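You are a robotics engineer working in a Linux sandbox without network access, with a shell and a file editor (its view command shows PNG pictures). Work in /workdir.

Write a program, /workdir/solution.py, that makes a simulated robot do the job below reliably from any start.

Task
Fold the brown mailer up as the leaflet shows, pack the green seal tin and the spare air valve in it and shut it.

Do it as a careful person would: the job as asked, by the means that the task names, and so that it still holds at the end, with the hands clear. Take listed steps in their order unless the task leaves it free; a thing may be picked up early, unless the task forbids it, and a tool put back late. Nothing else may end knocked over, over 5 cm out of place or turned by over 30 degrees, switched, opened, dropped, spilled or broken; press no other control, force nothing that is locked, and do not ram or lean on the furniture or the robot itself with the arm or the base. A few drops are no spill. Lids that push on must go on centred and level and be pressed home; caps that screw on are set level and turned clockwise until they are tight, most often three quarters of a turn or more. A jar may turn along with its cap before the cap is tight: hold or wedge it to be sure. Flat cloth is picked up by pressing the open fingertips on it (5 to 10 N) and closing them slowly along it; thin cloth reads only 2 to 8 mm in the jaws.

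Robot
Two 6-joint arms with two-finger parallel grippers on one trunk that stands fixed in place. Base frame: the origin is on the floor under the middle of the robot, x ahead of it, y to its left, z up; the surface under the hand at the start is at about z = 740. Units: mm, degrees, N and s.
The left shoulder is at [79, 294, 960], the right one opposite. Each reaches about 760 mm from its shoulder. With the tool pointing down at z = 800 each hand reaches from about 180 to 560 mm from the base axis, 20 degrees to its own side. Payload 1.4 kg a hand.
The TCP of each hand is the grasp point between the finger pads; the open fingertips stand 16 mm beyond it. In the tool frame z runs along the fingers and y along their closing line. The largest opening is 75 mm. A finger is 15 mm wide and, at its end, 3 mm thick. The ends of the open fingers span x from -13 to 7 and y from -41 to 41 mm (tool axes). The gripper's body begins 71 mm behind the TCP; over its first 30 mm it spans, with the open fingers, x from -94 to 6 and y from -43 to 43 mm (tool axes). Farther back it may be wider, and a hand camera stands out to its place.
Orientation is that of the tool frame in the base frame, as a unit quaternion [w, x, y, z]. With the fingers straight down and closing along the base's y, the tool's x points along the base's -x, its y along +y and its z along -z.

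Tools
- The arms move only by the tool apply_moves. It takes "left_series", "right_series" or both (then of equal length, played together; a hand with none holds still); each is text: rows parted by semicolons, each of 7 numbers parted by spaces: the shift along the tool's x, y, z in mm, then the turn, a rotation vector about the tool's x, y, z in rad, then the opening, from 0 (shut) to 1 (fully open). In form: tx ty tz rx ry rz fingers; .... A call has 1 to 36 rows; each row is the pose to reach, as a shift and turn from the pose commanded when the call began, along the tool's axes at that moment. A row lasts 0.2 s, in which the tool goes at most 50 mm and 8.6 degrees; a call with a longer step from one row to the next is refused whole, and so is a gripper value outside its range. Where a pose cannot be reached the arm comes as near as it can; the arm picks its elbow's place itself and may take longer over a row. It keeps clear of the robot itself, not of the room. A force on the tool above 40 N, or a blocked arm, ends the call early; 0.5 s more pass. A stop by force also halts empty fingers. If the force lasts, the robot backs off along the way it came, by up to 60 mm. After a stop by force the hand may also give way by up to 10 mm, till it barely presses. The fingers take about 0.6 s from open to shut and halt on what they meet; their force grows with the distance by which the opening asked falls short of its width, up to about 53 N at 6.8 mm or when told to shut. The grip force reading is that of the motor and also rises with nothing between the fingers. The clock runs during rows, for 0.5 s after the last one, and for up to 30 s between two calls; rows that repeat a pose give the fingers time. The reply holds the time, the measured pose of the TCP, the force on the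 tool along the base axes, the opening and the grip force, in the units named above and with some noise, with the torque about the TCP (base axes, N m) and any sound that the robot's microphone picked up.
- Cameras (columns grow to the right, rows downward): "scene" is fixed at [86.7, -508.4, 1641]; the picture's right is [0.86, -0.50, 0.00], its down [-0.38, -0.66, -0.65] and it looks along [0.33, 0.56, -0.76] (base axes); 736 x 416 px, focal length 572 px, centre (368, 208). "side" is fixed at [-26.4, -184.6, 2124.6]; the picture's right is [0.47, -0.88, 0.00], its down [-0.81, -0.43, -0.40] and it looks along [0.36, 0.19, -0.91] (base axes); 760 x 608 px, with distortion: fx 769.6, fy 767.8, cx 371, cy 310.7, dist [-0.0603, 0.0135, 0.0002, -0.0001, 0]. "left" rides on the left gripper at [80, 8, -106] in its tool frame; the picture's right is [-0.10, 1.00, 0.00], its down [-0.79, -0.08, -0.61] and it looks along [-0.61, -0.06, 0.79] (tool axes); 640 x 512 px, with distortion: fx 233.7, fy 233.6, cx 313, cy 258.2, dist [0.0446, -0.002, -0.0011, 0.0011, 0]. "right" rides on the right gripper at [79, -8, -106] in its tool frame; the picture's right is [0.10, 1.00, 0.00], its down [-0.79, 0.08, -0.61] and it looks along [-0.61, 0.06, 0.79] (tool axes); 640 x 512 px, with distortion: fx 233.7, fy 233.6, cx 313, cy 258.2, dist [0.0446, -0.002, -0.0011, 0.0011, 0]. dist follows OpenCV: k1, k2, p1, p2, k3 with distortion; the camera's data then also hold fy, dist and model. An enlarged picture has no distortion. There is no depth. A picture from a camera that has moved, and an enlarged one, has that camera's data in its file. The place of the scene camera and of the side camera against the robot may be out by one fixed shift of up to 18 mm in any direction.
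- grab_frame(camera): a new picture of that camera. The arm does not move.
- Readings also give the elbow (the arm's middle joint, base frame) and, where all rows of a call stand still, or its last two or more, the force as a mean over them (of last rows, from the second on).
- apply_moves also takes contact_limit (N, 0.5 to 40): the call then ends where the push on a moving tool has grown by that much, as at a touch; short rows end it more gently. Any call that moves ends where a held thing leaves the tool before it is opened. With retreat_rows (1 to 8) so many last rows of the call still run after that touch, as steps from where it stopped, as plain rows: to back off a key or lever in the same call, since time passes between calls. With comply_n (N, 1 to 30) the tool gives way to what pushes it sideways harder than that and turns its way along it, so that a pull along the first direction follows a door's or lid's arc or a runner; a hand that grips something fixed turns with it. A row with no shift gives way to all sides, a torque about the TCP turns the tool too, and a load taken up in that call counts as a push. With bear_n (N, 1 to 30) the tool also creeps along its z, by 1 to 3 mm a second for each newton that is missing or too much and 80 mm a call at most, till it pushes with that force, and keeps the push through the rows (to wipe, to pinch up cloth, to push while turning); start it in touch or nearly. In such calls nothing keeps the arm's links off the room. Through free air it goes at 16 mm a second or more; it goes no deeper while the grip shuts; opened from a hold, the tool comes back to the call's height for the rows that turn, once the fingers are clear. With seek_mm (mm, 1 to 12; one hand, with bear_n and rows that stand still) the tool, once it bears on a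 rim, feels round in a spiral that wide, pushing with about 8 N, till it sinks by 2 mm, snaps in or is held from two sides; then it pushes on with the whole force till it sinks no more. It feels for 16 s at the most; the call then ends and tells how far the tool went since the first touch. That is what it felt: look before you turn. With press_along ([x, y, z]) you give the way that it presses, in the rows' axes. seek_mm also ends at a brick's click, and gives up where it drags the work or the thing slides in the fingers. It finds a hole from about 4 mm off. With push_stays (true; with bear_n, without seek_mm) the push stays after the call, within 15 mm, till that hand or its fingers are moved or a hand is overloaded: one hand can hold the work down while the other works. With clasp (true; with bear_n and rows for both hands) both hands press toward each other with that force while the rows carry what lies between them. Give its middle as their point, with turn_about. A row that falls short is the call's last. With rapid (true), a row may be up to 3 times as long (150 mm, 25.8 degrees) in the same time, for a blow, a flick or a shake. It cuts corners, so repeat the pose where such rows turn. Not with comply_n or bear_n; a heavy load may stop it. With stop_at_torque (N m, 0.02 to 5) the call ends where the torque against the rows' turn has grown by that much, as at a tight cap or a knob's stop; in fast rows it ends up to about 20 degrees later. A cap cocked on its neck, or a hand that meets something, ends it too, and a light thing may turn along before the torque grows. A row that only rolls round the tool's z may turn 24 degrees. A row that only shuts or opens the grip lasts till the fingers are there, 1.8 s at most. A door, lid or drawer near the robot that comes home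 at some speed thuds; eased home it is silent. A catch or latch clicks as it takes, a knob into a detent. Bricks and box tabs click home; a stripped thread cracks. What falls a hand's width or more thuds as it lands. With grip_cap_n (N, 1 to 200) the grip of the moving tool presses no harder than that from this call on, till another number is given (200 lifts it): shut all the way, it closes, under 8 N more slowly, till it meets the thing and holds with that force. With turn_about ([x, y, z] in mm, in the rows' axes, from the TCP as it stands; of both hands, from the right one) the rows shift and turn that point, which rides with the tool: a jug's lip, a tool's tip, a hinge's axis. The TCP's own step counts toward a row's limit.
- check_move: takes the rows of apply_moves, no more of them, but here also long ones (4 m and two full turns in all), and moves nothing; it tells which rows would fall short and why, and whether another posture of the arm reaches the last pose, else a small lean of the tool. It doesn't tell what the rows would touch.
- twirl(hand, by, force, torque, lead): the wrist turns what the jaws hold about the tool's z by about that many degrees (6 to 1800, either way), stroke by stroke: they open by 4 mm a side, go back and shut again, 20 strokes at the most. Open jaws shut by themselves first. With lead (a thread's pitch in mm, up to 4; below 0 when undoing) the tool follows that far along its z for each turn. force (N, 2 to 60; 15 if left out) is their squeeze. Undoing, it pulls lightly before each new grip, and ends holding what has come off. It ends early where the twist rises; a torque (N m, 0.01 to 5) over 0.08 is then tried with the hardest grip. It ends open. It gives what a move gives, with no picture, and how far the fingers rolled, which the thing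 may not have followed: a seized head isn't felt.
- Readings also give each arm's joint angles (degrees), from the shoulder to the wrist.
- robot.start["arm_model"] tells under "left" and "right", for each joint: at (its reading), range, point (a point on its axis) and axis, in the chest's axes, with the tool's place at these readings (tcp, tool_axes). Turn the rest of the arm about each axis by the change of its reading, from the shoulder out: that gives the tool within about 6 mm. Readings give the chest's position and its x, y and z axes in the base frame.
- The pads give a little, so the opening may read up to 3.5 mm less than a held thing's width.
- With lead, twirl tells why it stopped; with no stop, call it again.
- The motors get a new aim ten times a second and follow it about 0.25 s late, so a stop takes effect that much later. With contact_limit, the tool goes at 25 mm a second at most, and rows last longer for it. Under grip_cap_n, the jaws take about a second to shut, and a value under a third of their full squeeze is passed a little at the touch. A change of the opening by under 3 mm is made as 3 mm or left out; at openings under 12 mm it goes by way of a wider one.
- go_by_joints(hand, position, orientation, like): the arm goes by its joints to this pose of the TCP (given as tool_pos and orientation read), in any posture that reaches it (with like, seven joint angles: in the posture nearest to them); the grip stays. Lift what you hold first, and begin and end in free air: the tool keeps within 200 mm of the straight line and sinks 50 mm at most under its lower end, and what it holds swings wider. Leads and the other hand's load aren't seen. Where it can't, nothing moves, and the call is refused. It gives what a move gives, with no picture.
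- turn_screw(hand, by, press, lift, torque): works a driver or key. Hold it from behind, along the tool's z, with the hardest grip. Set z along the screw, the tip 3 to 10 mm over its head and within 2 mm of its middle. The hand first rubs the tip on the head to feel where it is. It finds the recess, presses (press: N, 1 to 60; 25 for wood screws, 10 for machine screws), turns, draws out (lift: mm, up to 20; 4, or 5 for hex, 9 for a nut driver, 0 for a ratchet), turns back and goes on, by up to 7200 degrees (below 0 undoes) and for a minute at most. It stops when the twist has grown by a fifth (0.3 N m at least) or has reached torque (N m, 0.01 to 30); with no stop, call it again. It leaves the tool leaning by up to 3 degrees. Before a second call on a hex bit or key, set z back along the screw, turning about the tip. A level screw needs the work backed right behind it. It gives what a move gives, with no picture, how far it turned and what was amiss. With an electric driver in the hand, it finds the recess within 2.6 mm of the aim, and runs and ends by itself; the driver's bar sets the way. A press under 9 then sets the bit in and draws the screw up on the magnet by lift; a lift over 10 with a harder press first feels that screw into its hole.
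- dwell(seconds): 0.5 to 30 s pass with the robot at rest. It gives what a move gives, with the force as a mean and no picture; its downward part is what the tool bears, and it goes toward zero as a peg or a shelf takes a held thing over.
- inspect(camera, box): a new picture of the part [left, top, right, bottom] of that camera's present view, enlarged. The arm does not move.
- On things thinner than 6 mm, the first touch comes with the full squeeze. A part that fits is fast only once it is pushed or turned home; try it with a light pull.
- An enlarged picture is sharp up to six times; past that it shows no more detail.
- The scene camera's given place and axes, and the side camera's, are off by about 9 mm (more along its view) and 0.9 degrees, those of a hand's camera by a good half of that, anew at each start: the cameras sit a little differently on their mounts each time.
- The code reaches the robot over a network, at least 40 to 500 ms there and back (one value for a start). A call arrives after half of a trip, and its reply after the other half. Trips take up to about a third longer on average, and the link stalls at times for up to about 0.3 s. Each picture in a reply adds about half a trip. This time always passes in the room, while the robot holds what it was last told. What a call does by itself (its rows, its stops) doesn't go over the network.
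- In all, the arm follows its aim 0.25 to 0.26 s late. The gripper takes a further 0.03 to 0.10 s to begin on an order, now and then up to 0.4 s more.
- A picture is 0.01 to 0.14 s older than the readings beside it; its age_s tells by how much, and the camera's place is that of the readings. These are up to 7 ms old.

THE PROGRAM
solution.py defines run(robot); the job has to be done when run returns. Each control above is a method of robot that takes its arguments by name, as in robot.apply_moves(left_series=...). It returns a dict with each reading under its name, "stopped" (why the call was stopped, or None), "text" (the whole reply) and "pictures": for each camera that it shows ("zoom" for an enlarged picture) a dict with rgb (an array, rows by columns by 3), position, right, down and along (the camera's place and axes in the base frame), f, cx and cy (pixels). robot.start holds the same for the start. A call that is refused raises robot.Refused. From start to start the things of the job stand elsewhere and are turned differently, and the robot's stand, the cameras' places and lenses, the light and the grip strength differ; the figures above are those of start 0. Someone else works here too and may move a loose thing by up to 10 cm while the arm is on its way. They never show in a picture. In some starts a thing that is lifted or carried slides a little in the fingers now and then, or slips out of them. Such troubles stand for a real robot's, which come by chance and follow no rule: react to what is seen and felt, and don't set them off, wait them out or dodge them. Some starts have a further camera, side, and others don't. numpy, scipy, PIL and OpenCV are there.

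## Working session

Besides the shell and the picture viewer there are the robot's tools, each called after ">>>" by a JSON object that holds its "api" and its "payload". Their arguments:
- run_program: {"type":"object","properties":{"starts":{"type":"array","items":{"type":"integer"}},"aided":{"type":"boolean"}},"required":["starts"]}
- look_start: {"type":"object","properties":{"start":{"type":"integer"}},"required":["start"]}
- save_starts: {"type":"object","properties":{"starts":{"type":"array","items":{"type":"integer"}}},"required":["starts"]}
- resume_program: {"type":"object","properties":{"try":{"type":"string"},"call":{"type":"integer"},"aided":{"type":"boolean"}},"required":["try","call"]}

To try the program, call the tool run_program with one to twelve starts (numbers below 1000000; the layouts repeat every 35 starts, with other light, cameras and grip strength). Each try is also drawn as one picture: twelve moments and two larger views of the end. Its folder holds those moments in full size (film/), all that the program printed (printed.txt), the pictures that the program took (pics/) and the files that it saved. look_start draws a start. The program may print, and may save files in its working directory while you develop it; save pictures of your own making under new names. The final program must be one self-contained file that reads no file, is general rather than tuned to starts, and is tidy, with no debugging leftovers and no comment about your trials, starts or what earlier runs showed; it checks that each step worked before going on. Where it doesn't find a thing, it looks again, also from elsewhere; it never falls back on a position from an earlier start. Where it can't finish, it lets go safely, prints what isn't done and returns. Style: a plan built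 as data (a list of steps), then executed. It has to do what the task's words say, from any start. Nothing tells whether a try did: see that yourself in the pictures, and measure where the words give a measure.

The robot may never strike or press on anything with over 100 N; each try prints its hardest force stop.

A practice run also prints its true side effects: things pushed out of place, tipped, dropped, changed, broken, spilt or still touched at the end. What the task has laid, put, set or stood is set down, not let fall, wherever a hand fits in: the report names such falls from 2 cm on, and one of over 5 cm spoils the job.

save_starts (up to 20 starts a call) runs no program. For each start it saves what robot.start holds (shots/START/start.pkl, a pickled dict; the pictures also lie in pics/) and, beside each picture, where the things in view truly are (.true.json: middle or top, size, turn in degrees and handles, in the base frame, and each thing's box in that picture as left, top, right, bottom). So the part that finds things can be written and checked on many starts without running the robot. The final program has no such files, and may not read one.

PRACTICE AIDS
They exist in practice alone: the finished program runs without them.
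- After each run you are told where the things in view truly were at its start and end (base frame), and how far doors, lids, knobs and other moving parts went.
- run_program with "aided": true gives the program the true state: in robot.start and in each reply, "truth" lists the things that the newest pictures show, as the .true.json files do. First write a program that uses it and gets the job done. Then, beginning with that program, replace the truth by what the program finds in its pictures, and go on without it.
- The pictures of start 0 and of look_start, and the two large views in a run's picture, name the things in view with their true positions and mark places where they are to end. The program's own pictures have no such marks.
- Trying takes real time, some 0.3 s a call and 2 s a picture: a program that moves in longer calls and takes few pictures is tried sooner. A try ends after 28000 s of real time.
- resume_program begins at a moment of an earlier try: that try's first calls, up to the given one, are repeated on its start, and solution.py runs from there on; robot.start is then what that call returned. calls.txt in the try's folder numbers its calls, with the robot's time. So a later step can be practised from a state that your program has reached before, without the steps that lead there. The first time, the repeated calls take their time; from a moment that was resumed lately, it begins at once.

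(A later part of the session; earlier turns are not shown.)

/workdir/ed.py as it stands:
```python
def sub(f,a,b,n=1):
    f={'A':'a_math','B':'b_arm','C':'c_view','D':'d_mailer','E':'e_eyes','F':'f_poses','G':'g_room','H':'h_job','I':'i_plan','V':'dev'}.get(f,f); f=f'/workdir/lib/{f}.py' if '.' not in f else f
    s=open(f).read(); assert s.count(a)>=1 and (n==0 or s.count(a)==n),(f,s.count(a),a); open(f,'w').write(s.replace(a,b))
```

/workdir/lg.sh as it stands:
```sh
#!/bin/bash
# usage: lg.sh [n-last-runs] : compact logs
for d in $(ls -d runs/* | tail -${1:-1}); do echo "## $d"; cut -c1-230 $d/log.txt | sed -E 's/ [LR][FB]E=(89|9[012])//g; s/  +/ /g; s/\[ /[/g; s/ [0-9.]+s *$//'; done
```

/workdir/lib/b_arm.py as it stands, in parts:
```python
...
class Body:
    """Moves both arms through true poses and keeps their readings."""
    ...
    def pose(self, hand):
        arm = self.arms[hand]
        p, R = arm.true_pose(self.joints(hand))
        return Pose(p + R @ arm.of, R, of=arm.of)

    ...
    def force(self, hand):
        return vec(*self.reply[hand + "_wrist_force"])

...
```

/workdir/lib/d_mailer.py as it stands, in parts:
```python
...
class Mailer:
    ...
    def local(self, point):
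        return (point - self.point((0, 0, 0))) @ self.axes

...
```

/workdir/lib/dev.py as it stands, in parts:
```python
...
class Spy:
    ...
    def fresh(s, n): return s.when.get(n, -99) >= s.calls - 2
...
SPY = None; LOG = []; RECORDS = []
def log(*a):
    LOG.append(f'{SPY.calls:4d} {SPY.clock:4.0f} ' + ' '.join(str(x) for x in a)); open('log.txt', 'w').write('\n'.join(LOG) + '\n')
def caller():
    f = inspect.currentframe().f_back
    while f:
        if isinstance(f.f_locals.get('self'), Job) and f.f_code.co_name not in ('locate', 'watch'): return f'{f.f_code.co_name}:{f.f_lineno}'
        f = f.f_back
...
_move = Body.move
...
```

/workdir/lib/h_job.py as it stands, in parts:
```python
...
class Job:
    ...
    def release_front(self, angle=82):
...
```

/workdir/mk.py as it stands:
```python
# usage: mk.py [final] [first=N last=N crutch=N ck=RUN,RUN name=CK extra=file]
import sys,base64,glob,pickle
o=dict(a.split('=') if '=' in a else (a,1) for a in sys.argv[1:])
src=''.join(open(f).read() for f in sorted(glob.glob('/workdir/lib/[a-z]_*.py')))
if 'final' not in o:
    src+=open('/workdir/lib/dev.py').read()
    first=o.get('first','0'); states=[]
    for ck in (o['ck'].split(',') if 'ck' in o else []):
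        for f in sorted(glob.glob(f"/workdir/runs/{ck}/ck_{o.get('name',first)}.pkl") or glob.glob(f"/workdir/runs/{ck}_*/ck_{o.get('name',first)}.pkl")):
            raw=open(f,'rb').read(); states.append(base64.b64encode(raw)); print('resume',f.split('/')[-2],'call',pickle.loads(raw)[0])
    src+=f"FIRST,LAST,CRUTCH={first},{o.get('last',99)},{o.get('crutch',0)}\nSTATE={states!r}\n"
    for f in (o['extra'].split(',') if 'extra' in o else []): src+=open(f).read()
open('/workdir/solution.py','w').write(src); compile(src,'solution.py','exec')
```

>>> {"api": "resume_program", "payload": {"try": "126_start12", "call": 185, "aided": true}}

```text
start 12: the program ran to its end; ended at 663 s after 157 calls; force stops 0; side effects: parcel right side is still touched; parcel right inner is still touched; parcel front is still touched; picture: runs/128_start12/film.png
truly, at the start (base frame, mm): brown mailer middle [520.0, 1.0, 741.0], turned 47.0 degrees; green seal tin middle [412.0, 335.0, 748.0], turned -68.0 degrees; brown mailer inside top [517.0, 4.0, 743.0], turned 47.0 degrees; spare air valve middle [388.0, -264.0, 749.0], turned -17.0 degrees; brown mailer left inner wall middle [389.0, -138.0, 741.0], turned to -0.0 degrees (shut 90.0, open 0.0); brown mailer left wall top middle [412.0, -114.0, 741.0], turned to -0.0 degrees (shut 90.0, open 0.0); brown mailer left back ear middle [384.0, -26.0, 741.0], turned to 0.0 degrees (shut 90.0, open 0.0); brown mailer left outer wall middle [435.0, -89.0, 741.0], turned to -0.0 degrees (shut 90.0, open 0.0); brown mailer left lid wing middle [330.0, 36.0, 741.0], turned to 0.0 degrees (shut 90.0, open 0.0); brown mailer left front ear middle [502.0, -136.0, 741.0], turned to -0.0 degrees (shut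 90.0, open 0.0); brown mailer back wall middle [460.0, 57.0, 741.0], turned to -0.0 degrees (shut 90.0, open 0.0); brown mailer lid middle [401.0, 112.0, 741.0], turned to -0.0 degrees (shut 90.0, open 0.0); brown mailer front wall middle [579.0, -55.0, 741.0], turned to 0.0 degrees (shut 90.0, open 0.0); brown mailer tuck flap middle [345.0, 165.0, 741.0], turned to -0.0 degrees (shut 90.0, open 0.0); brown mailer right back ear middle [538.0, 138.0, 741.0], turned to 0.0 degrees (shut 90.0, open 0.0); leaflet middle [642.0, 448.0, 873.0], turned -87.0 degrees
truly, at the end (base frame, mm): brown mailer middle [389.0, -16.0, 786.0], turned -88.0 degrees; green seal tin middle [412.0, 335.0, 748.0], turned -68.0 degrees; brown mailer inside top [393.0, -16.0, 786.0], turned -88.0 degrees; spare air valve middle [390.0, -415.0, 749.0], turned 3.0 degrees; brown mailer right front ear middle [368.0, -99.0, 841.0], turned to 89.0 degrees (shut 90.0, open 0.0); brown mailer right inner wall middle [402.0, -83.0, 835.0], turned to 90.5 degrees (shut 90.0, open 0.0); brown mailer right outer wall middle [400.0, -103.0, 831.0], turned to 88.1 degrees (shut 90.0, open 0.0); brown mailer right wall top middle [409.0, -96.0, 861.0], turned to 61.3 degrees (shut 90.0, open 0.0); brown mailer left front ear middle [360.0, 78.0, 810.0], turned to 90.5 degrees (shut 90.0, open 0.0); brown mailer right back ear middle [433.0, -99.0, 823.0], turned to 89.0 degrees (shut 90.0, open 0.0); brown mailer left back ear middle [426.0, 78.0, 793.0], turned to 90.1 degrees (shut 90.0, open 0.0); brown mailer left outer wall middle [384.0, 106.0, 766.0], turned to 1.8 degrees (shut 90.0, open 0.0); brown mailer front wall middle [342.0, -10.0, 829.0], turned to 80.8 degrees (shut 90.0, open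 0.0); brown mailer left lid wing middle [480.0, 106.0, 854.0], turned to 1.2 degrees (shut 90.0, open 0.0); brown mailer left wall top middle [383.0, 140.0, 761.0], turned to 0.5 degrees (shut 90.0, open 0.0); brown mailer back wall middle [451.0, -11.0, 800.0], turned to 80.8 degrees (shut 90.0, open 0.0)
truly, parts that move: brown mailer left inner wall turns from 90 (shut) to 0 (open) degrees: -0 at the start, -0 to -0 on the way, -0 at the end; brown mailer left wall top turns from 90 (shut) to 0 (open) degrees: -0 at the start, -0 to 0.5 on the way, 0.5 at the end; brown mailer left back ear turns from 90 (shut) to 0 (open) degrees: 0 at the start, -0.2 to 152.4 on the way, 90.1 at the end; brown mailer left outer wall turns from 90 (shut) to 0 (open) degrees: -0 at the start, -1.4 to 1.8 on the way, 1.8 at the end; brown mailer left lid wing turns from 90 (shut) to 0 (open) degrees: 0 at the start, 0 to 1.6 on the way, 1.2 at the end; brown mailer left front ear turns from 90 (shut) to 0 (open) degrees: -0 at the start, -20.1 to 166.2 on the way, 90.5 at the end; brown mailer back wall turns from 90 (shut) to 0 (open) degrees: -0 at the start, -0 to 136.6 on the way, 80.8 at the end; brown mailer lid turns from 90 (shut) to 0 (open) degrees: -0 at the start, -1.2 to 1.5 on the way, -0.8 at the end
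lock the right side: the side wall's tab has not clicked
NOT DONE 10 lock the right side
```

```bash
cd /workdir && ./lg.sh 1
```

```text
## runs/128_start12
 185 330 == 5 raise the front wall
 188 332 loc raise_front:1525 [419 -72 -177] err [-2 0 0] back=72(+0) mis 0.02 
 200 363 loc raise_front:1542 [422 -70 -177] err [-4 2 0] RFE=-8 front=87 back=57(-1) LFE=-8 mis 0.06 
 204 371 loc carry:1139 [414 -123 -89] err [0 0 0] RFE=-8 front=89 LFE=-8 mis 0.08 BAD
 204 371 loc carry:1139 [414 -123 -89] err [0 0 0] RFE=-8 front=89 LFE=-8 mis 0.07 BAD
 204 371 == 6 fold the left ears in
 217 420 loc fold_ears:1575 [416 -125 -89] err [-4 -1 0] RFE=-8 front=88 back=57(-1) mis 0.07 
 217 420 == 7 fold the right ears in
 221 426 loc carry:1139 [419 0 -89] err [0 1 0] RFE=-8 front=89 mis 0.09 BAD
 221 426 loc carry:1139 [419 0 -89] err [0 1 0] RFE=-8 front=89 mis 0.09 BAD
 227 436 loc hold_front:1166 [419 -3 -90] err [0 0 0] RFE=-8 front=84 mis 0.02 
 237 448 loc hold_front:1176 [420 -3 -90] err [0 0 1] RFE=-8 front=86 mis 0.01 
 250 495 loc fold_ears:1575 [420 -3 -89] err [-1 1 0] RFE=98 front=86 back=56(-1) mis 0.01 
 250 495 == 8 hold both walls upright
 265 518 loc square_walls:1599 [422 -1 -88] err [-2 -1 0] RFE=98 front=81 back=90(-1) mis 0.04 
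 268 520 loc square_walls:1599 [424 0 -87] err [-2 -1 0] RFE=98 front=81 back=88(-1) mis 0.05 
 279 539 loc square_walls:1610 [424 -1 -87] err [-1 1 0] RFE=98 front=81 back=88(-1) mis 0.03 
 279 539 == 9 roll the right side in
 290 559 loc roll_side:1630 [420 1 -90] err [-2 1 1] RFE=98 front=81 mis 0.05 
 293 565 STOP roll_side:1632 stopped in row 3 (right hand): the held thing left the tool; the commanded pose is now the measured one
 293 565 == 10 lock the right side
 294 567 STOP click_side:1642 stopped in row 3 (right hand): the held thing left the tool; the commanded pose is now the measured one
 336 653 PRINT lock the right side: the side wall's tab has not clicked
 342 663 PRINT NOT DONE 10 lock the right side
```

```bash
cd /workdir && cat > /tmp/e.py <<'EOF'
from ed import sub
sub('H', "def release_front(self, angle=82)", "def release_front(self, angle=88)")
sub('H', "self.release_front(88)", "self.release_front()")
EOF
PYTHONPATH=. python3 /tmp/e.py
cat > x/e.py <<'EOF'
def move_s(self,paths,*a,**k):
    _move(self,paths,*a,**k); c=caller()
    if c and c.split(':')[0] in ('square_walls','release_front','pinch_ears','release_side') and inspect.currentframe().f_back.f_code.co_name!='settle':
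        SPY.grab_frame(camera='side' if 'side' in SPY.start['pictures'] else 'scene'); b,m=JOB.body,JOB.mailer; h=list(paths)[0]
        log(c,h[0],m.local(b.pose(h).tip),'Fz',round(b.force(h)[2]),f"f{SPY.truth['front']['now']:.1f}{'' if SPY.fresh('front') else '?'} b{SPY.truth['back']['now']:.1f}{'' if SPY.fresh('back') else '?'}", SPY.truth['right front ear']['now'])
Body.move=move_s
EOF
python3 mk.py first=8 last=9 ck=128 extra=x/e.py
```

```text
resume 128_start12 call 250
```

>>> {"api": "resume_program", "payload": {"try": "128_start12", "call": 250, "aided": true}}

```text
start 12: the program ran to its end; ended at 550 s after 47 calls; force stops 0; side effects: parcel left front ear is still touched; parcel left back ear is still touched; picture: runs/129_start12/film.png
truly, at the start (base frame, mm): brown mailer middle [520.0, 1.0, 741.0], turned 47.0 degrees; green seal tin middle [412.0, 335.0, 748.0], turned -68.0 degrees; brown mailer inside top [517.0, 4.0, 743.0], turned 47.0 degrees; spare air valve middle [388.0, -264.0, 749.0], turned -17.0 degrees; brown mailer left inner wall middle [389.0, -138.0, 741.0], turned to -0.0 degrees (shut 90.0, open 0.0); brown mailer left wall top middle [412.0, -114.0, 741.0], turned to -0.0 degrees (shut 90.0, open 0.0); brown mailer left back ear middle [384.0, -26.0, 741.0], turned to 0.0 degrees (shut 90.0, open 0.0); brown mailer left outer wall middle [435.0, -89.0, 741.0], turned to -0.0 degrees (shut 90.0, open 0.0); brown mailer left lid wing middle [330.0, 36.0, 741.0], turned to 0.0 degrees (shut 90.0, open 0.0); brown mailer left front ear middle [502.0, -136.0, 741.0], turned to -0.0 degrees (shut 90.0, open 0.0); brown mailer back wall middle [460.0, 57.0, 741.0], turned to -0.0 degrees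 (shut 90.0, open 0.0); brown mailer lid middle [401.0, 112.0, 741.0], turned to -0.0 degrees (shut 90.0, open 0.0); brown mailer front wall middle [579.0, -55.0, 741.0], turned to 0.0 degrees (shut 90.0, open 0.0); brown mailer tuck flap middle [345.0, 165.0, 741.0], turned to -0.0 degrees (shut 90.0, open 0.0); brown mailer right back ear middle [538.0, 138.0, 741.0], turned to 0.0 degrees (shut 90.0, open 0.0); leaflet middle [642.0, 448.0, 873.0], turned -87.0 degrees
truly, at the end (base frame, mm): brown mailer middle [424.0, -1.0, 741.0], turned -87.0 degrees; green seal tin middle [412.0, 335.0, 748.0], turned -68.0 degrees; brown mailer inside top [428.0, -1.0, 743.0], turned -87.0 degrees; spare air valve middle [390.0, -415.0, 749.0], turned 3.0 degrees; brown mailer left front ear middle [388.0, 87.0, 772.0], turned to 90.6 degrees (shut 90.0, open 0.0); brown mailer left back ear middle [449.0, 90.0, 771.0], turned to 90.7 degrees (shut 90.0, open 0.0); brown mailer left outer wall middle [417.0, 123.0, 742.0], turned to 0.4 degrees (shut 90.0, open 0.0); brown mailer left wall top middle [415.0, 156.0, 742.0], turned to 0.0 degrees (shut 90.0, open 0.0); brown mailer left lid wing middle [473.0, 106.0, 852.0], turned to 1.2 degrees (shut 90.0, open 0.0); brown mailer front wall middle [371.0, -4.0, 772.0], turned to 86.1 degrees (shut 90.0, open 0.0); brown mailer back wall middle [476.0, 2.0, 772.0], turned to 88.2 degrees (shut 90.0, open 0.0); brown mailer left inner wall middle [413.0, 189.0, 742.0], turned to -0.0 degrees (shut 90.0, open 0.0); brown mailer lid middle [480.0, 2.0, 852.0], turned to -0.8 degrees (shut 90.0, open 0.0); brown mailer right front ear middle [398.0, -89.0, 772.0], turned to 98.3 degrees (shut 90.0, open 0.0); brown mailer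 right back ear middle [459.0, -89.0, 771.0], turned to 90.4 degrees (shut 90.0, open 0.0); brown mailer tuck flap middle [483.0, 2.0, 929.0], turned to 0.1 degrees (shut 90.0, open 0.0)
truly, parts that move: brown mailer left inner wall turns from 90 (shut) to 0 (open) degrees: -0 at the start, -0 to -0 on the way, -0 at the end; brown mailer left wall top turns from 90 (shut) to 0 (open) degrees: -0 at the start, -0 to -0 on the way, 0 at the end; brown mailer left back ear turns from 90 (shut) to 0 (open) degrees: 0 at the start, 0 to 152.4 on the way, 90.7 at the end; brown mailer left outer wall turns from 90 (shut) to 0 (open) degrees: -0 at the start, -0.7 to 0.8 on the way, 0.4 at the end; brown mailer left lid wing turns from 90 (shut) to 0 (open) degrees: 0 at the start, 0 to 1.3 on the way, 1.2 at the end; brown mailer left front ear turns from 90 (shut) to 0 (open) degrees: -0 at the start, -20.1 to 166.2 on the way, 90.6 at the end; brown mailer back wall turns from 90 (shut) to 0 (open) degrees: -0 at the start, -0 to 91.6 on the way, 88.2 at the end; brown mailer lid turns from 90 (shut) to 0 (open) degrees: -0 at the start, -1.2 to 0.3 on the way, -0.8 at the end
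DONE 548s
```

```bash
cd /workdir && ./lg.sh 1; head -3 runs/128*/calls.txt; tail -1 runs/128*/calls.txt
```

```text
## runs/129_start12
 250 496 == 8 hold both walls upright
 252 500 pinch_ears:1580 r [92.5 65.4 103.9] Fz 0 f86.3 b56.6 98.4
 254 502 pinch_ears:1581 r [91.5 43.5 54.6] Fz -2 f86.3 b56.6 98.4
 256 504 pinch_ears:1582 r [91.1 45.7 55. ] Fz -2 f86.3 b56.6 98.4
 262 511 pinch_ears:1584 r [90.3 45.8 49.6] Fz 3 f86.3 b56.6 98.4
 264 514 square_walls:1593 r [91.4 21.4 39.2] Fz 14 f86.1 b89.1 98.4
 266 515 release_front:1185 l [-39.2 -50.4 37.9] Fz 0 f86.5 b91.6 98.4
 268 517 release_front:1186 l [-39.1 -52. 37.7] Fz 1 f86.1 b89.6 98.3
 270 520 release_front:1187 l [-71.1 -75.6 117.9] Fz -1 f86.1 b89.7 98.3
 272 522 square_walls:1597 l [-175.2 -95.2 150. ] Fz 1 f86.1 b89.7 98.3
 274 522 loc square_walls:1599 [422 -2 -87] err [-2 0 -1] front=86 back=90(-1) RFE=98 mis 0.04 
 276 525 square_walls:1603 r [88.3 23.5 39.9] Fz 9 f86.1 b88.3 98.3
 278 525 loc square_walls:1599 [423 -1 -87] err [-1 0 0] front=86 back=88(-1) RFE=98 mis 0.05 
 280 530 pinch_ears:1580 l [-89.1 -0.8 94. ] Fz 1 f86.1 b88.3 98.3
 282 533 pinch_ears:1581 l [-93.1 7.7 28. ] Fz 3 f86.1 b88.3 98.3
 284 535 pinch_ears:1582 l [-91.7 9. 28.3] Fz 3 f86.1 b88.3 98.3
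 287 539 pinch_ears:1584 l [-89.8 9.1 26.2] Fz 4 f86.0 b88.3 98.3
 289 540 square_walls:1606 l [-90.1 8.6 25.4] Fz 12 f86.0 b88.3 98.3
 291 543 release_side:1208 r [90.8 20.2 36.6] Fz 3 f86.1 b88.2 98.3
 293 545 release_side:1209 r [89.3 -0.6 106.1] Fz -4 f86.1 b88.2 98.3
 295 548 square_walls:1609 r [167.2 -107.5 146.1] Fz 1 f86.1 b88.2 98.3
 297 548 loc square_walls:1610 [424 -1 -87] err [-1 0 1] front=86 back=88(-1) RFE=98 mis 0.04 
 297 548 PRINT DONE
1 1.5 s go_by_joints
2 2.8 s go_by_joints
3 4.2 s apply_moves
342 662.7 s apply_moves
```

```bash
cd /workdir && ls && wc -l lib/*.py && cat mk.py && cat lib/i_plan.py
```

```text
L.py
calib.py
clear.py
col.py
dry.py
ed.py
env.py
feas.py
fingerfit.py
fingerfit2.py
fit2.py
geo.py
lg.sh
lib
mk.py
old
pics
plan.py
rect.py
rf.py
rooms.pkl
runs
sh.py
sheet.py
shots
sm.py
solution.py
src
start0
summ.py
t1.py
t2.py
t3.py
t4.py
top.py
v
x
   88 lib/a_math.py
  256 lib/b_arm.py
  173 lib/c_view.py
  197 lib/d_mailer.py
  129 lib/dev.py
   68 lib/e_eyes.py
  135 lib/f_poses.py
   83 lib/g_room.py
  777 lib/h_job.py
   55 lib/i_plan.py
 1961 total
# usage: mk.py [final] [first=N last=N crutch=N ck=RUN,RUN name=CK extra=file]
import sys,base64,glob,pickle
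o=dict(a.split('=') if '=' in a else (a,1) for a in sys.argv[1:])
src=''.join(open(f).read() for f in sorted(glob.glob('/workdir/lib/[a-z]_*.py')))
if 'final' not in o:
    src+=open('/workdir/lib/dev.py').read()
    first=o.get('first','0'); states=[]
    for ck in (o['ck'].split(',') if 'ck' in o else []):
        for f in sorted(glob.glob(f"/workdir/runs/{ck}/ck_{o.get('name',first)}.pkl") or glob.glob(f"/workdir/runs/{ck}_*/ck_{o.get('name',first)}.pkl")):
            raw=open(f,'rb').read(); states.append(base64.b64encode(raw)); print('resume',f.split('/')[-2],'call',pickle.loads(raw)[0])
    src+=f"FIRST,LAST,CRUTCH={first},{o.get('last',99)},{o.get('crutch',0)}\nSTATE={states!r}\n"
    for f in (o['extra'].split(',') if 'extra' in o else []): src+=open(f).read()
open('/workdir/solution.py','w').write(src); compile(src,'solution.py','exec')
# ---------------------------------------------------------------- the plan

@dataclass
class Step:
    name: str
    action: object
    arguments: tuple = ()
    tries: int = 3


PLAN = [
    Step("find the blank and calibrate", Job.survey),
    Step("make room: the valve", Job.clear, (VALVE,), 5),
    Step("make room: the tin", Job.clear, (TIN,), 5),
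    Step("turn the blank", Job.turn_blank),
    Step("raise the back wall", Job.raise_back),
    Step("raise the front wall", Job.raise_front),
    Step("fold the left ears in", Job.fold_ears, (LEFT,)),
    Step("fold the right ears in", Job.fold_ears, (RIGHT,)),
    Step("hold both walls upright", Job.square_walls, (RIGHT,), 1),
    Step("roll the right side in", Job.lock_side, (RIGHT,), 1),
    Step("lock the right side", Job.finish_side, (RIGHT,), 1),
    Step("roll the left side in", Job.lock_side, (LEFT,), 1),
    Step("lock the left side", Job.finish_side, (LEFT,), 1),
    Step("pack the valve", Job.pack, (VALVE, 33), 5),
    Step("pack the tin", Job.pack, (TIN, 25), 5),
    Step("fold the right wing", Job.fold_wing, (RIGHT,)),
    Step("fold the left wing", Job.fold_wing, (LEFT,)),
    Step("fold the tuck flap", Job.fold_flap, (RIGHT,)),
    Step("tuck the flap in", Job.tuck_flap, (RIGHT,)),
    Step("press the lid home", Job.press_lid, (RIGHT,)),
]


def carry_out(step, job, refusal):
    for _ in range(step.tries):
        try:
            step.action(job, *step.arguments)
            return True
        except (Failed, refusal) as trouble:
            print(f"{step.name}: {trouble}")
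        try:
            job.let_go()
        except (Failed, refusal) as trouble:
            print(f"letting go: {trouble}")
    return False


def run(robot):
    job = Job(robot)
    for number, step in enumerate(PLAN):
        if not carry_out(step, job, robot.Refused):
            print("Not done:", "; ".join(rest.name for rest in PLAN[number:]))
            return
    print("The mailer is folded, packed and shut.")
```

```bash
cd /workdir && cat lib/h_job.py | sed -n 1,420p
```

```text
# ---------------------------------------------------------------- the steps
# Each starts with free hands or with the hold that the step before has left, and raises Failed if its check fails.

CARRIER = {TIN: LEFT, VALVE: RIGHT}
GRIP_WIDTH = {TIN: (47, 56), VALVE: (19, 36)}
GRIP_OFFSET = {TIN: 6, VALVE: 10}
FULL_GRIP = 200
HELD_FRONT = 86
# Rows of the flap's angle, the fingers' outward lean, their opening and, if given, their push.
SIDE_RAISING = (30, 52, 0), (50, 52, 10), (70, 50, 25), (88, 48, 40)
SIDE_ROLLING = (20, 46, 40, 33), (45, 42, 42, 33), (70, 40, 44, 31), (95, 42, 48, 28)
SIDE_SETTING = (115, 34, 45, 28), (135, 22, 36, 29, 2), (160, 8, 22, 31, 1)


class Job:
    def __init__(self, robot):
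        self.body = Body(robot)
        self.eyes = Eyes(self.body)
        self.move = self.body.move
        self.mailer = self.holder = self.room = None
        self.stations, self.seen, self.locked = {}, {}, []
        self.floor = 0.0

    # ---- looking

    def watch(self, *hands):
        """Brings these hands to where they overlook the mailer."""
        away = {hand: pose for hand in hands for pose in [lookout(hand, self.mailer)]
                if np.linalg.norm(pose.tip - self.body.pose(hand).tip) > 30 or self.body.gap(hand) < 70}
        if away:
            self.move(away, step=40, swing=True)
        for hand, pose in away.items():
            if np.linalg.norm(self.body.lag(hand)) > 18:
                self.body.jump(hand, pose)

    def locate(self, *loose, doubt=15):
        """Corrects the mailer's place, which may be so many millimetres out, and its loose creases from both hands' pictures."""
        self.follow()
        views = [self.eyes.look(hand) for hand in HANDS]
        fits = [fit_mailer(views, self.mailer, loose, doubt)]
        if fits[0][1] > 0.07 and doubt >= 15:
            fits.append(fit_mailer(views, search_mailer(views, self.mailer, loose), loose, doubt))
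        fitted, misfit = min(fits, key=lambda fit: fit[1])
        require(misfit < 0.15, "the mailer does not look as it should")
        self.mailer.place, self.mailer.angles = fitted.place, fitted.angles
        if self.holder:
            self.attach(self.holder[0])

    def find_blank(self):
        """Finds the flat blank wherever it lies, first from the lookouts, then with the scene camera too."""
        self.watch(*HANDS)
        views = [self.eyes.look(hand) for hand in HANDS]
        for more in ([], ["scene"]):
            maps = [view.from_above(BOARD, 1.0 * view.card - view.table)[0] for view in views + [*map(self.eyes.grab, more)]]
            blank, share = match_blank(sum(maps), np.arange(0, 360, 4))
            if share > 0.9:
                self.mailer.place = blank.place
                return self.locate()
        raise Failed("the blank is not in view")

    def survey(self):
        """Finds table and blank, and calibrates both arms and their cameras on the blank."""
        body, eyes = self.body, self.eyes
        eyes.sightings = []
        for hand in HANDS:
            body.arms[hand].calibration = np.zeros(len(CALIBRATION_SPREAD))
            body.jump(hand, pointing(vec(320, -220 * SIDE[hand], TABLE + 200), 180, 5))
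        self.move({hand: body.aimed(hand).moved(gap=75) for hand in HANDS}, hold=2)
        views = [eyes.look(hand) for hand in HANDS] + [eyes.grab("scene")]
        edge = find_table(views)
        evidence = sum(view.from_above(BOARD, 1.0 * view.card - view.table)[0] for view in views)
        self.mailer, share = match_blank(evidence, np.arange(0, 360, 4))
        require(share > 0.6, "the blank is not in view")
        self.watch(*HANDS)
        for hand in HANDS:
            mounted = False
            for pose in calibration_tour(hand, *self.mailer.place[:2]):
                self.move({hand: pose}, step=40, swing=True, hold=1)
                view = eyes.look(hand)
                mounted = mounted or eyes.find_mount(hand, view)
                eyes.sight_blank(hand, view, self.mailer)
            self.watch(hand)
        for hand in HANDS:
            view = eyes.look(hand)
            eyes.sight_blank(hand, view, self.mailer)
            misses = [miss for miss, sighting in zip(eyes.miss, eyes.sightings) if sighting[0] == hand]
            require(sum(miss < 3 for miss in misses) >= max(6, len(misses) - 1), "the pictures of the blank disagree")
            views.append(view)
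        for name in CARRIER:
            found = Sighting.best(find_thing(view, name) for view in views)
            self.seen[name] = [found.centre] if found else []
        self.plan_stations(edge)

    def plan_stations(self, edge):
        for y, height in ((240, 170), (330, 210)):
            self.move({LEFT: pointing(vec(365, y, TABLE + height), 180, 28, 75)}, step=40, swing=True)
            leaflet = find_leaflet(self.eyes.look(LEFT), edge)
            if leaflet:
                self.room = Room(self.body.arms, edge, *leaflet)
                self.stations = {name: self.room.station(name) for name in STATIONS}
                return
        raise Failed("the leaflet is not in view")

    # ---- holding the mailer

    def attach(self, hand):
        pose = self.body.pose(hand)
        self.holder = hand, self.mailer.local(pose.tip), self.mailer.axes.T @ pose.R

    def follow(self):
        """Takes the mailer's place from the hand that holds it."""
        if self.holder:
            (hand, tip, axes), m = self.holder, self.mailer
            pose = self.body.pose(hand)
            m.place[2] = wrap(heading(pose.R[:, 1]) - heading(axes[:, 1]))
            m.place[:2] = (pose.tip - m.axes @ tip)[:2]

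    def stands_at(self, station):
        off = self.mailer.place - self.stations[station]
        return np.linalg.norm(off[:2]) < 20 and abs(wrap(off[2])) < 5

    def carry(self, station, lift=20):
        """Sets the held mailer down where the next step can reach it, and leans on it a little."""
        self.follow()
        (hand, tip, axes), start = self.holder, self.mailer.place
        way = self.stations[station] - start
        way[2] = wrap(way[2])

        def at(part, height, press=0):
            m = Mailer(start + part * way)
            return Pose(m.point(tip) + height * UP, m.axes @ axes, push=(0, 0, -press))

        parts = 0, 0.25, 0.5, 0.75, 1
        self.watch(OTHER[hand])
        self.move({hand: [at(part, lift) for part in parts] + [at(1, 10)],
                   OTHER[hand]: [lookout(OTHER[hand], Mailer(start + part * way)) for part in parts]}, step=20)
        self.move({hand: [at(1, 1), at(1, 1, 5)]}, step=4)
        require(self.body.gap(hand) > 1, "the mailer has slipped")
        self.locate()

    def bring(self, station, *loose):
        """Moves the box by its front wall, unless it stands well where it is."""
        self.watch(*HANDS)
        self.locate(*loose)
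        if not self.stands_at(station) and self.room.spare(station, self.mailer.place).min() < 25:
            self.hold_front(RIGHT)
            self.carry(station, 10)
            self.release_front()
            self.watch(RIGHT)
            self.locate(*loose)

    def present(self, hand):
        """Has the other hand hold the box where this one can work on its own side."""
        if self.holder and not self.stands_at(hand):
            self.carry(hand)
        (self.hold_side if OTHER[hand] in self.locked else self.hold_front)(OTHER[hand])
        if not self.stands_at(hand):
            self.carry(hand)

    def hold_front(self, hand):
        if self.holder and self.holder[0] == hand:
            return
        self.release_front()
        m = self.mailer
        self.watch(*HANDS)
        self.locate("back")
        angle = m.angles["front"]
        self.move({hand: front_grip(m, hand, angle, 50, up=100)}, step=35, swing=True)
        self.move({hand: front_grip(m, hand, angle, 50)}, step=15)
        self.body.settle(hand)
        self.move({hand: front_grip(m, hand, angle, 0)}, hold=2, grip_cap_n=FULL_GRIP)
        require(1 < self.body.gap(hand) < 5, "the front wall is not in the jaws")
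        self.move({hand: front_grip(m, hand, HELD_FRONT, press=9)}, step=10)
        m.angles["front"] = HELD_FRONT
        self.attach(hand)
        self.locate()

    def release_front(self, angle=88):
        if self.holder:
            self.follow()
            (hand, _, _), m, self.holder = self.holder, self.mailer, None
            lean = about(m.axes[:, 0], m.angles["front"] - angle)
            pose = self.body.pose(hand).turned(m.point(FRONT_CREASE), lean)
            m.angles["front"] = angle
            self.move({hand: pose}, step=10)
            self.move({hand: pose.moved(gap=36)}, hold=1)
            self.move({hand: [pose.moved(lean @ UP * 40), pose.moved(lean @ m.axes @ (30 * SIDE[hand], -25, 80))]}, step=25)

    def hold_side(self, hand, near=False):
        """Takes hold of a locked side wall."""
        if self.holder and self.holder[0] == hand:
            return
        m = self.mailer
        if not near:
            self.watch(*HANDS)
            self.locate()
            self.move({hand: side_grip(m, hand, 100, 30, y=-56)}, step=30, swing=True)
        self.move({hand: side_grip(m, hand, 36, 30)}, step=12, grip_cap_n=FULL_GRIP)
        self.body.settle(hand)
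        self.move({hand: side_grip(m, hand, 36)}, hold=3, grip_cap_n=25)
        require(5 < self.body.gap(hand) < 14, "the side wall is not in the jaws")
        self.move({hand: side_grip(m, hand, 36, press=6)}, step=5)
        self.attach(hand)

    def release_side(self, hand):
        self.follow()
        self.holder, pose = None, self.body.pose(hand)
        self.move({hand: [pose, pose.moved(gap=30)]}, step=10, hold=2, grip_cap_n=FULL_GRIP)
        self.move({hand: pose.moved(self.mailer.axes @ (0, -20, 70))}, step=20)

    def let_go(self):
        """Opens both hands and draws them back along their fingers."""
        self.follow()
        hands, self.holder = sorted(HANDS, key=lambda hand: self.body.arms[hand].push[2], reverse=True), None
        for hand in hands:
            pose = self.body.pose(hand)
            if pose.tip[2] < TABLE + 230:
                self.move({hand: pose}, step=10)
                self.move({hand: pose.moved(gap=min(75, self.body.gap(hand) + 20))}, hold=2, grip_cap_n=FULL_GRIP)
                self.move({hand: pose.moved(25 * UP - 55 * pose.R[:, 2])}, step=15)

    # ---- the loose things

    def find(self, name):
        """Looks for a thing from above: where it was last seen, then all over its side of the table."""
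        hand = CARRIER[name]
        spots = [(self.room.edge + x, -SIDE[hand] * y) for y in (300, 170, 450) for x in (80, 200, 330)]
        for spot in self.seen[name] + spots:
            for _ in range(3):
                toward = heading(self.body.arms[hand].shoulder[:2] - spot)
                poses = [pointing(vec(*spot, TABLE + 110) + level(toward) * (2 * lean - 30), toward, lean, 75)
                         for lean in (5, 10, 0, 15, -5, -10, *range(20, 75, 5))]
                pose = max(poses, key=lambda each: min(self.room.clearance(hand, each), 30))
                if self.room.clearance(hand, pose) < 0:
                    break
                self.move({hand: pose}, step=40, swing=True)
                found = find_thing(self.eyes.look(hand), name)
                if not found:
                    break
                close, spot = np.linalg.norm(found.centre - spot) < 50, found.centre
                if close and found.whole:
                    self.seen[name] = [spot]
                    return found.centre, found.yaw
        raise Failed(f"the {name} is not in view")

    def best_grasp(self, name, centre, yaw, leans):
        """The camera's heading and the lean with which the thing can be taken; None if it is out of reach."""
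        def spare(grasp):
            return min(self.room.clearance(CARRIER[name], pointing(vec(*centre, TABLE + height), *grasp)) for height in (9, 70))

        cameras = np.arange(90, 271, 15) if name == TIN else (yaw, yaw + 180)
        grasp = max(((camera, lean) for camera in cameras for lean in leans),
                    key=lambda each: min(spare(each), 35) - abs(each[1] - PACKING_LEAN) / 10 - 2 * cos(each[0]))
        return grasp if spare(grasp) > 12 else None

    def pull_nearer(self, name, centre):
        hand = CARRIER[name]
        way = self.body.arms[hand].shoulder[:2] - centre
        require(np.linalg.norm(way) > 450, f"the {name} is out of reach")
        toward, goal = heading(way), centre + 150 * unit(self.parking(name) - centre)

        def at(place, height, press=0):
            return pointing(vec(*place, TABLE + height), toward, 48, 0, (0, 0, -press))

        self.move({hand: at(centre, 60)}, step=30, swing=True)
        self.body.settle(hand)
        self.move({hand: [at(centre, 24), at(centre, 22, 5), at(goal, 22, 5), at(goal, 24), at(goal, 90)]}, step=10)
        self.seen[name] = [goal]

    def pick(self, name, leans):
        """Takes a thing off the table; gives the lean of the grasp."""
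        hand = CARRIER[name]
        for _ in range(5):
            centre, yaw = self.find(name)
            grasp = self.best_grasp(name, centre, yaw, leans)
            if grasp is None:
                self.pull_nearer(name, centre)
                continue

            def at(height, gap=None):
                return pointing(vec(*centre, TABLE + height) + GRIP_OFFSET[name] * level(grasp[0]), *grasp, gap)

            self.move({hand: at(60, 75)}, step=30, swing=True, grip_cap_n=FULL_GRIP)
            self.body.settle(hand)
            found = find_thing(self.eyes.look(hand), name)
            if found and found.whole and np.linalg.norm(found.centre - centre) < 15 and (name == TIN or abs(sin(found.yaw - yaw)) < 0.25):
                centre = found.centre
                self.move({hand: at(28)}, step=15)
                self.body.settle(hand)
                self.move({hand: at(8)}, step=8)
                self.move({hand: at(8, 0)}, hold=3, grip_cap_n=25)
                self.require_held(name)
                self.move({hand: at(40)}, step=15)
                return grasp[1]
        raise Failed(f"the {name} can't be taken")

    def require_held(self, name):
        low, high = GRIP_WIDTH[name]
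        require(low < self.body.gap(CARRIER[name]) < high, f"the {name} is not in the jaws")

    def set_down(self, name, pose):
        """Lowers the held thing from a little above this pose till it stands, and opens."""
        hand = CARRIER[name]
        self.require_held(name)
        self.move({hand: [pose.moved(3 * UP), pose.moved(push=(0, 0, -1.5))]}, step=8, hold=1)
        self.move({hand: pose.moved(gap=self.body.gap(hand) + 9)}, hold=2, grip_cap_n=FULL_GRIP)

    def lane(self):
        """The limits to the right and left of what the mailer and the low hands sweep over."""
        y = {name: place[1] for name, place in self.stations.items()}
        return (min(y[LEFT] - 270, y[RIGHT] - 380, y["blank"] - 340, self.pivot()[1] - BLANK_RADIUS - 50),
                max(y[RIGHT] + 270, y[LEFT] + 370))

    def in_the_way(self, place):
        """Whether the mailer would meet a thing here while it is slid, turned and folded."""
        m, (right, left) = self.mailer, self.lane()
        rim, way = m.outline()[0][:, :2], (self.pivot() - m.point(BLANK_MIDDLE))[:2]
        return right < place[1] < left or min(np.linalg.norm(rim + part * way - place, axis=1).min() for part in np.linspace(0, 1, 8)) < 50

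    def parking(self, name, lean=PACKING_LEAN):
        """A free place beside the lane from which the thing can be packed."""
        hand = CARRIER[name]
        spots = [vec(max(self.room.edge + 70, x), self.lane()[hand == LEFT] - SIDE[hand] * y) for y in range(25, 200, 25) for x in (390, 355, 320)]

        def merit(spot):
            spare = min(self.room.clearance(hand, pointing(vec(*spot, TABLE + height), 180, each))
                        for height in (8, 60) for each in (lean, PACKING_LEAN))
            return min(spare, 35) - 100 * self.in_the_way(spot + (0, 15 * SIDE[hand]))

        return max(spots, key=merit)

    def clear(self, name):
        """Puts a thing aside, unless it lies out of the way and within reach."""
        hand = CARRIER[name]
        centre, yaw = self.find(name)
        if self.in_the_way(centre) or self.best_grasp(name, centre, yaw, [PACKING_LEAN]) is None:
            lean = self.pick(name, range(-14, 50, 10))
            spot = self.parking(name, lean)
            pose = pointing(vec(*spot, TABLE + 8) + GRIP_OFFSET[name] * level(180), 180, lean)
            self.move({hand: pose.moved(32 * UP)}, step=20)
            self.set_down(name, pose)
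            self.move({hand: pose.moved(70 * UP)}, step=20)
            self.seen[name] = [spot]
            require(not self.in_the_way(self.find(name)[0]), f"the {name} is still in the way")
        self.watch(hand)

    def look_into_box(self, name):
        """The outline of a thing that lies in the box, in the mailer's frame; None if it isn't there."""
        hand, m = CARRIER[name], self.mailer
        self.move({hand: [over_box(m, hand, 60, -60, 135, 0), over_box(m, hand, -20, -18, 125, 0)]}, step=30, swing=True)
        found = find_thing(self.eyes.look(hand), name)
        self.move({hand: over_box(m, hand, 40, -50, 135, 0)}, step=30)
        if found and found.whole and (abs(m.local(vec(*found.centre, TABLE))) < (85, 50, 1)).all():
            return m.local(np.c_[found.outline, np.full(len(found.outline), TABLE)])

    def put_in(self, name, x):
        hand, m = CARRIER[name], self.mailer
        self.watch(hand)
        self.pick(name, [PACKING_LEAN])

        def at(y, height, aside=0):
            return packer(m, hand, x + aside, y, height)

        beside = max((-30, -15, 0, 15, 30), key=lambda y: min(self.room.clearance(hand, at(y, 40, 160)), 30))
        self.move({hand: at(beside, 40, 160)}, step=20)
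        self.seen[name].insert(0, self.body.pose(hand).tip[:2])
        self.locate()
        self.require_held(name)
        self.move({hand: [at(beside, 90, 140), at(-25, 90), at(-10, 84), at(-7, 30)]}, step=20)
        self.body.settle(hand)
        self.set_down(name, at(-7, 11))
        self.move({hand: [at(-10, 50), at(-45, 120)]}, step=15)

    def pack(self, name, x):
        """Lays a thing in the box, and sees that it leaves room for the tuck flap."""
        hand, m = CARRIER[name], self.mailer
        self.bring("wings")
        if self.look_into_box(name) is None:
            self.put_in(name, x)
        for _ in range(3):
            outline = self.look_into_box(name)
            require(outline is not None, f"the {name} is not in the box")
            (x, y, _), short = outline.mean(0), -37 - outline[:, 1].min()
            if short < 5:
                return self.watch(hand)
            stroke = [(max(y, -24) + way, height, press) for way, height, press in ((0, 80, 0), (0, 26, 0), (0, 21, 4), (short, 21, 4), (short, 80, 0))]
            self.move({hand: [over_box(m, hand, SIDE[hand] * x, y, height, 0, press) for y, height, press in stroke]}, step=10)
        raise Failed(f"the {name} lies too near the front wall")

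    # ---- folding

    def pivot(self):
        """Where the blank's middle can lie while it turns clear of the leaflet."""
        middle = Mailer(self.stations["blank"]).point(BLANK_MIDDLE)
        while self.room.leaflet_gap(middle[None])[0] < BLANK_RADIUS + 15:
            middle[1] -= 10
        return middle

    def slider(self, hand, start, end):
        """The most upright fingers that reach both ends of a stroke; None if none do."""
        toward = heading(self.body.arms[hand].shoulder - (start + end) / 2)
        for lean in (0, 4, 8, 12, 16):
            axes = frame(-level(toward) * sin(lean) - UP * cos(lean), level(180 + 10 * SIDE[hand]))
            if all(self.room.clearance(hand, Pose(point + height * UP, axes)) > 10 for point in (start, end) for height in (0, 30)):
                return axes

    def stroke_blank(self, shift, angle):
        """Presses both fingertips on the blank and slides it; where only one reaches, that one draws it along."""
        middle, parts = self.mailer.point(BLANK_MIDDLE), np.linspace(0, 1, 9)
        tracks = {hand: [middle + part * shift + 95 * level((part - 0.5) * angle - 90 * SIDE[hand]) for part in parts] for hand in HANDS}
        axes = {hand: self.slider(hand, track[0], track[-1]) for hand, track in tracks.items()}
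        if any(each is None for each in axes.values()):
            track = [middle + 80 * unit(shift) + part * shift for part in parts]
            hand = LEFT if track[4][1] > 0 else RIGHT
            tracks, axes = {hand: track}, {hand: self.slider(hand, track[0], track[-1])}
            require(axes[hand] is not None, "the blank is out of reach")

        def at(hand, point, height, push=(0, 0, 0)):
            return Pose(point + height * UP, axes[hand], 0, push=push)
```

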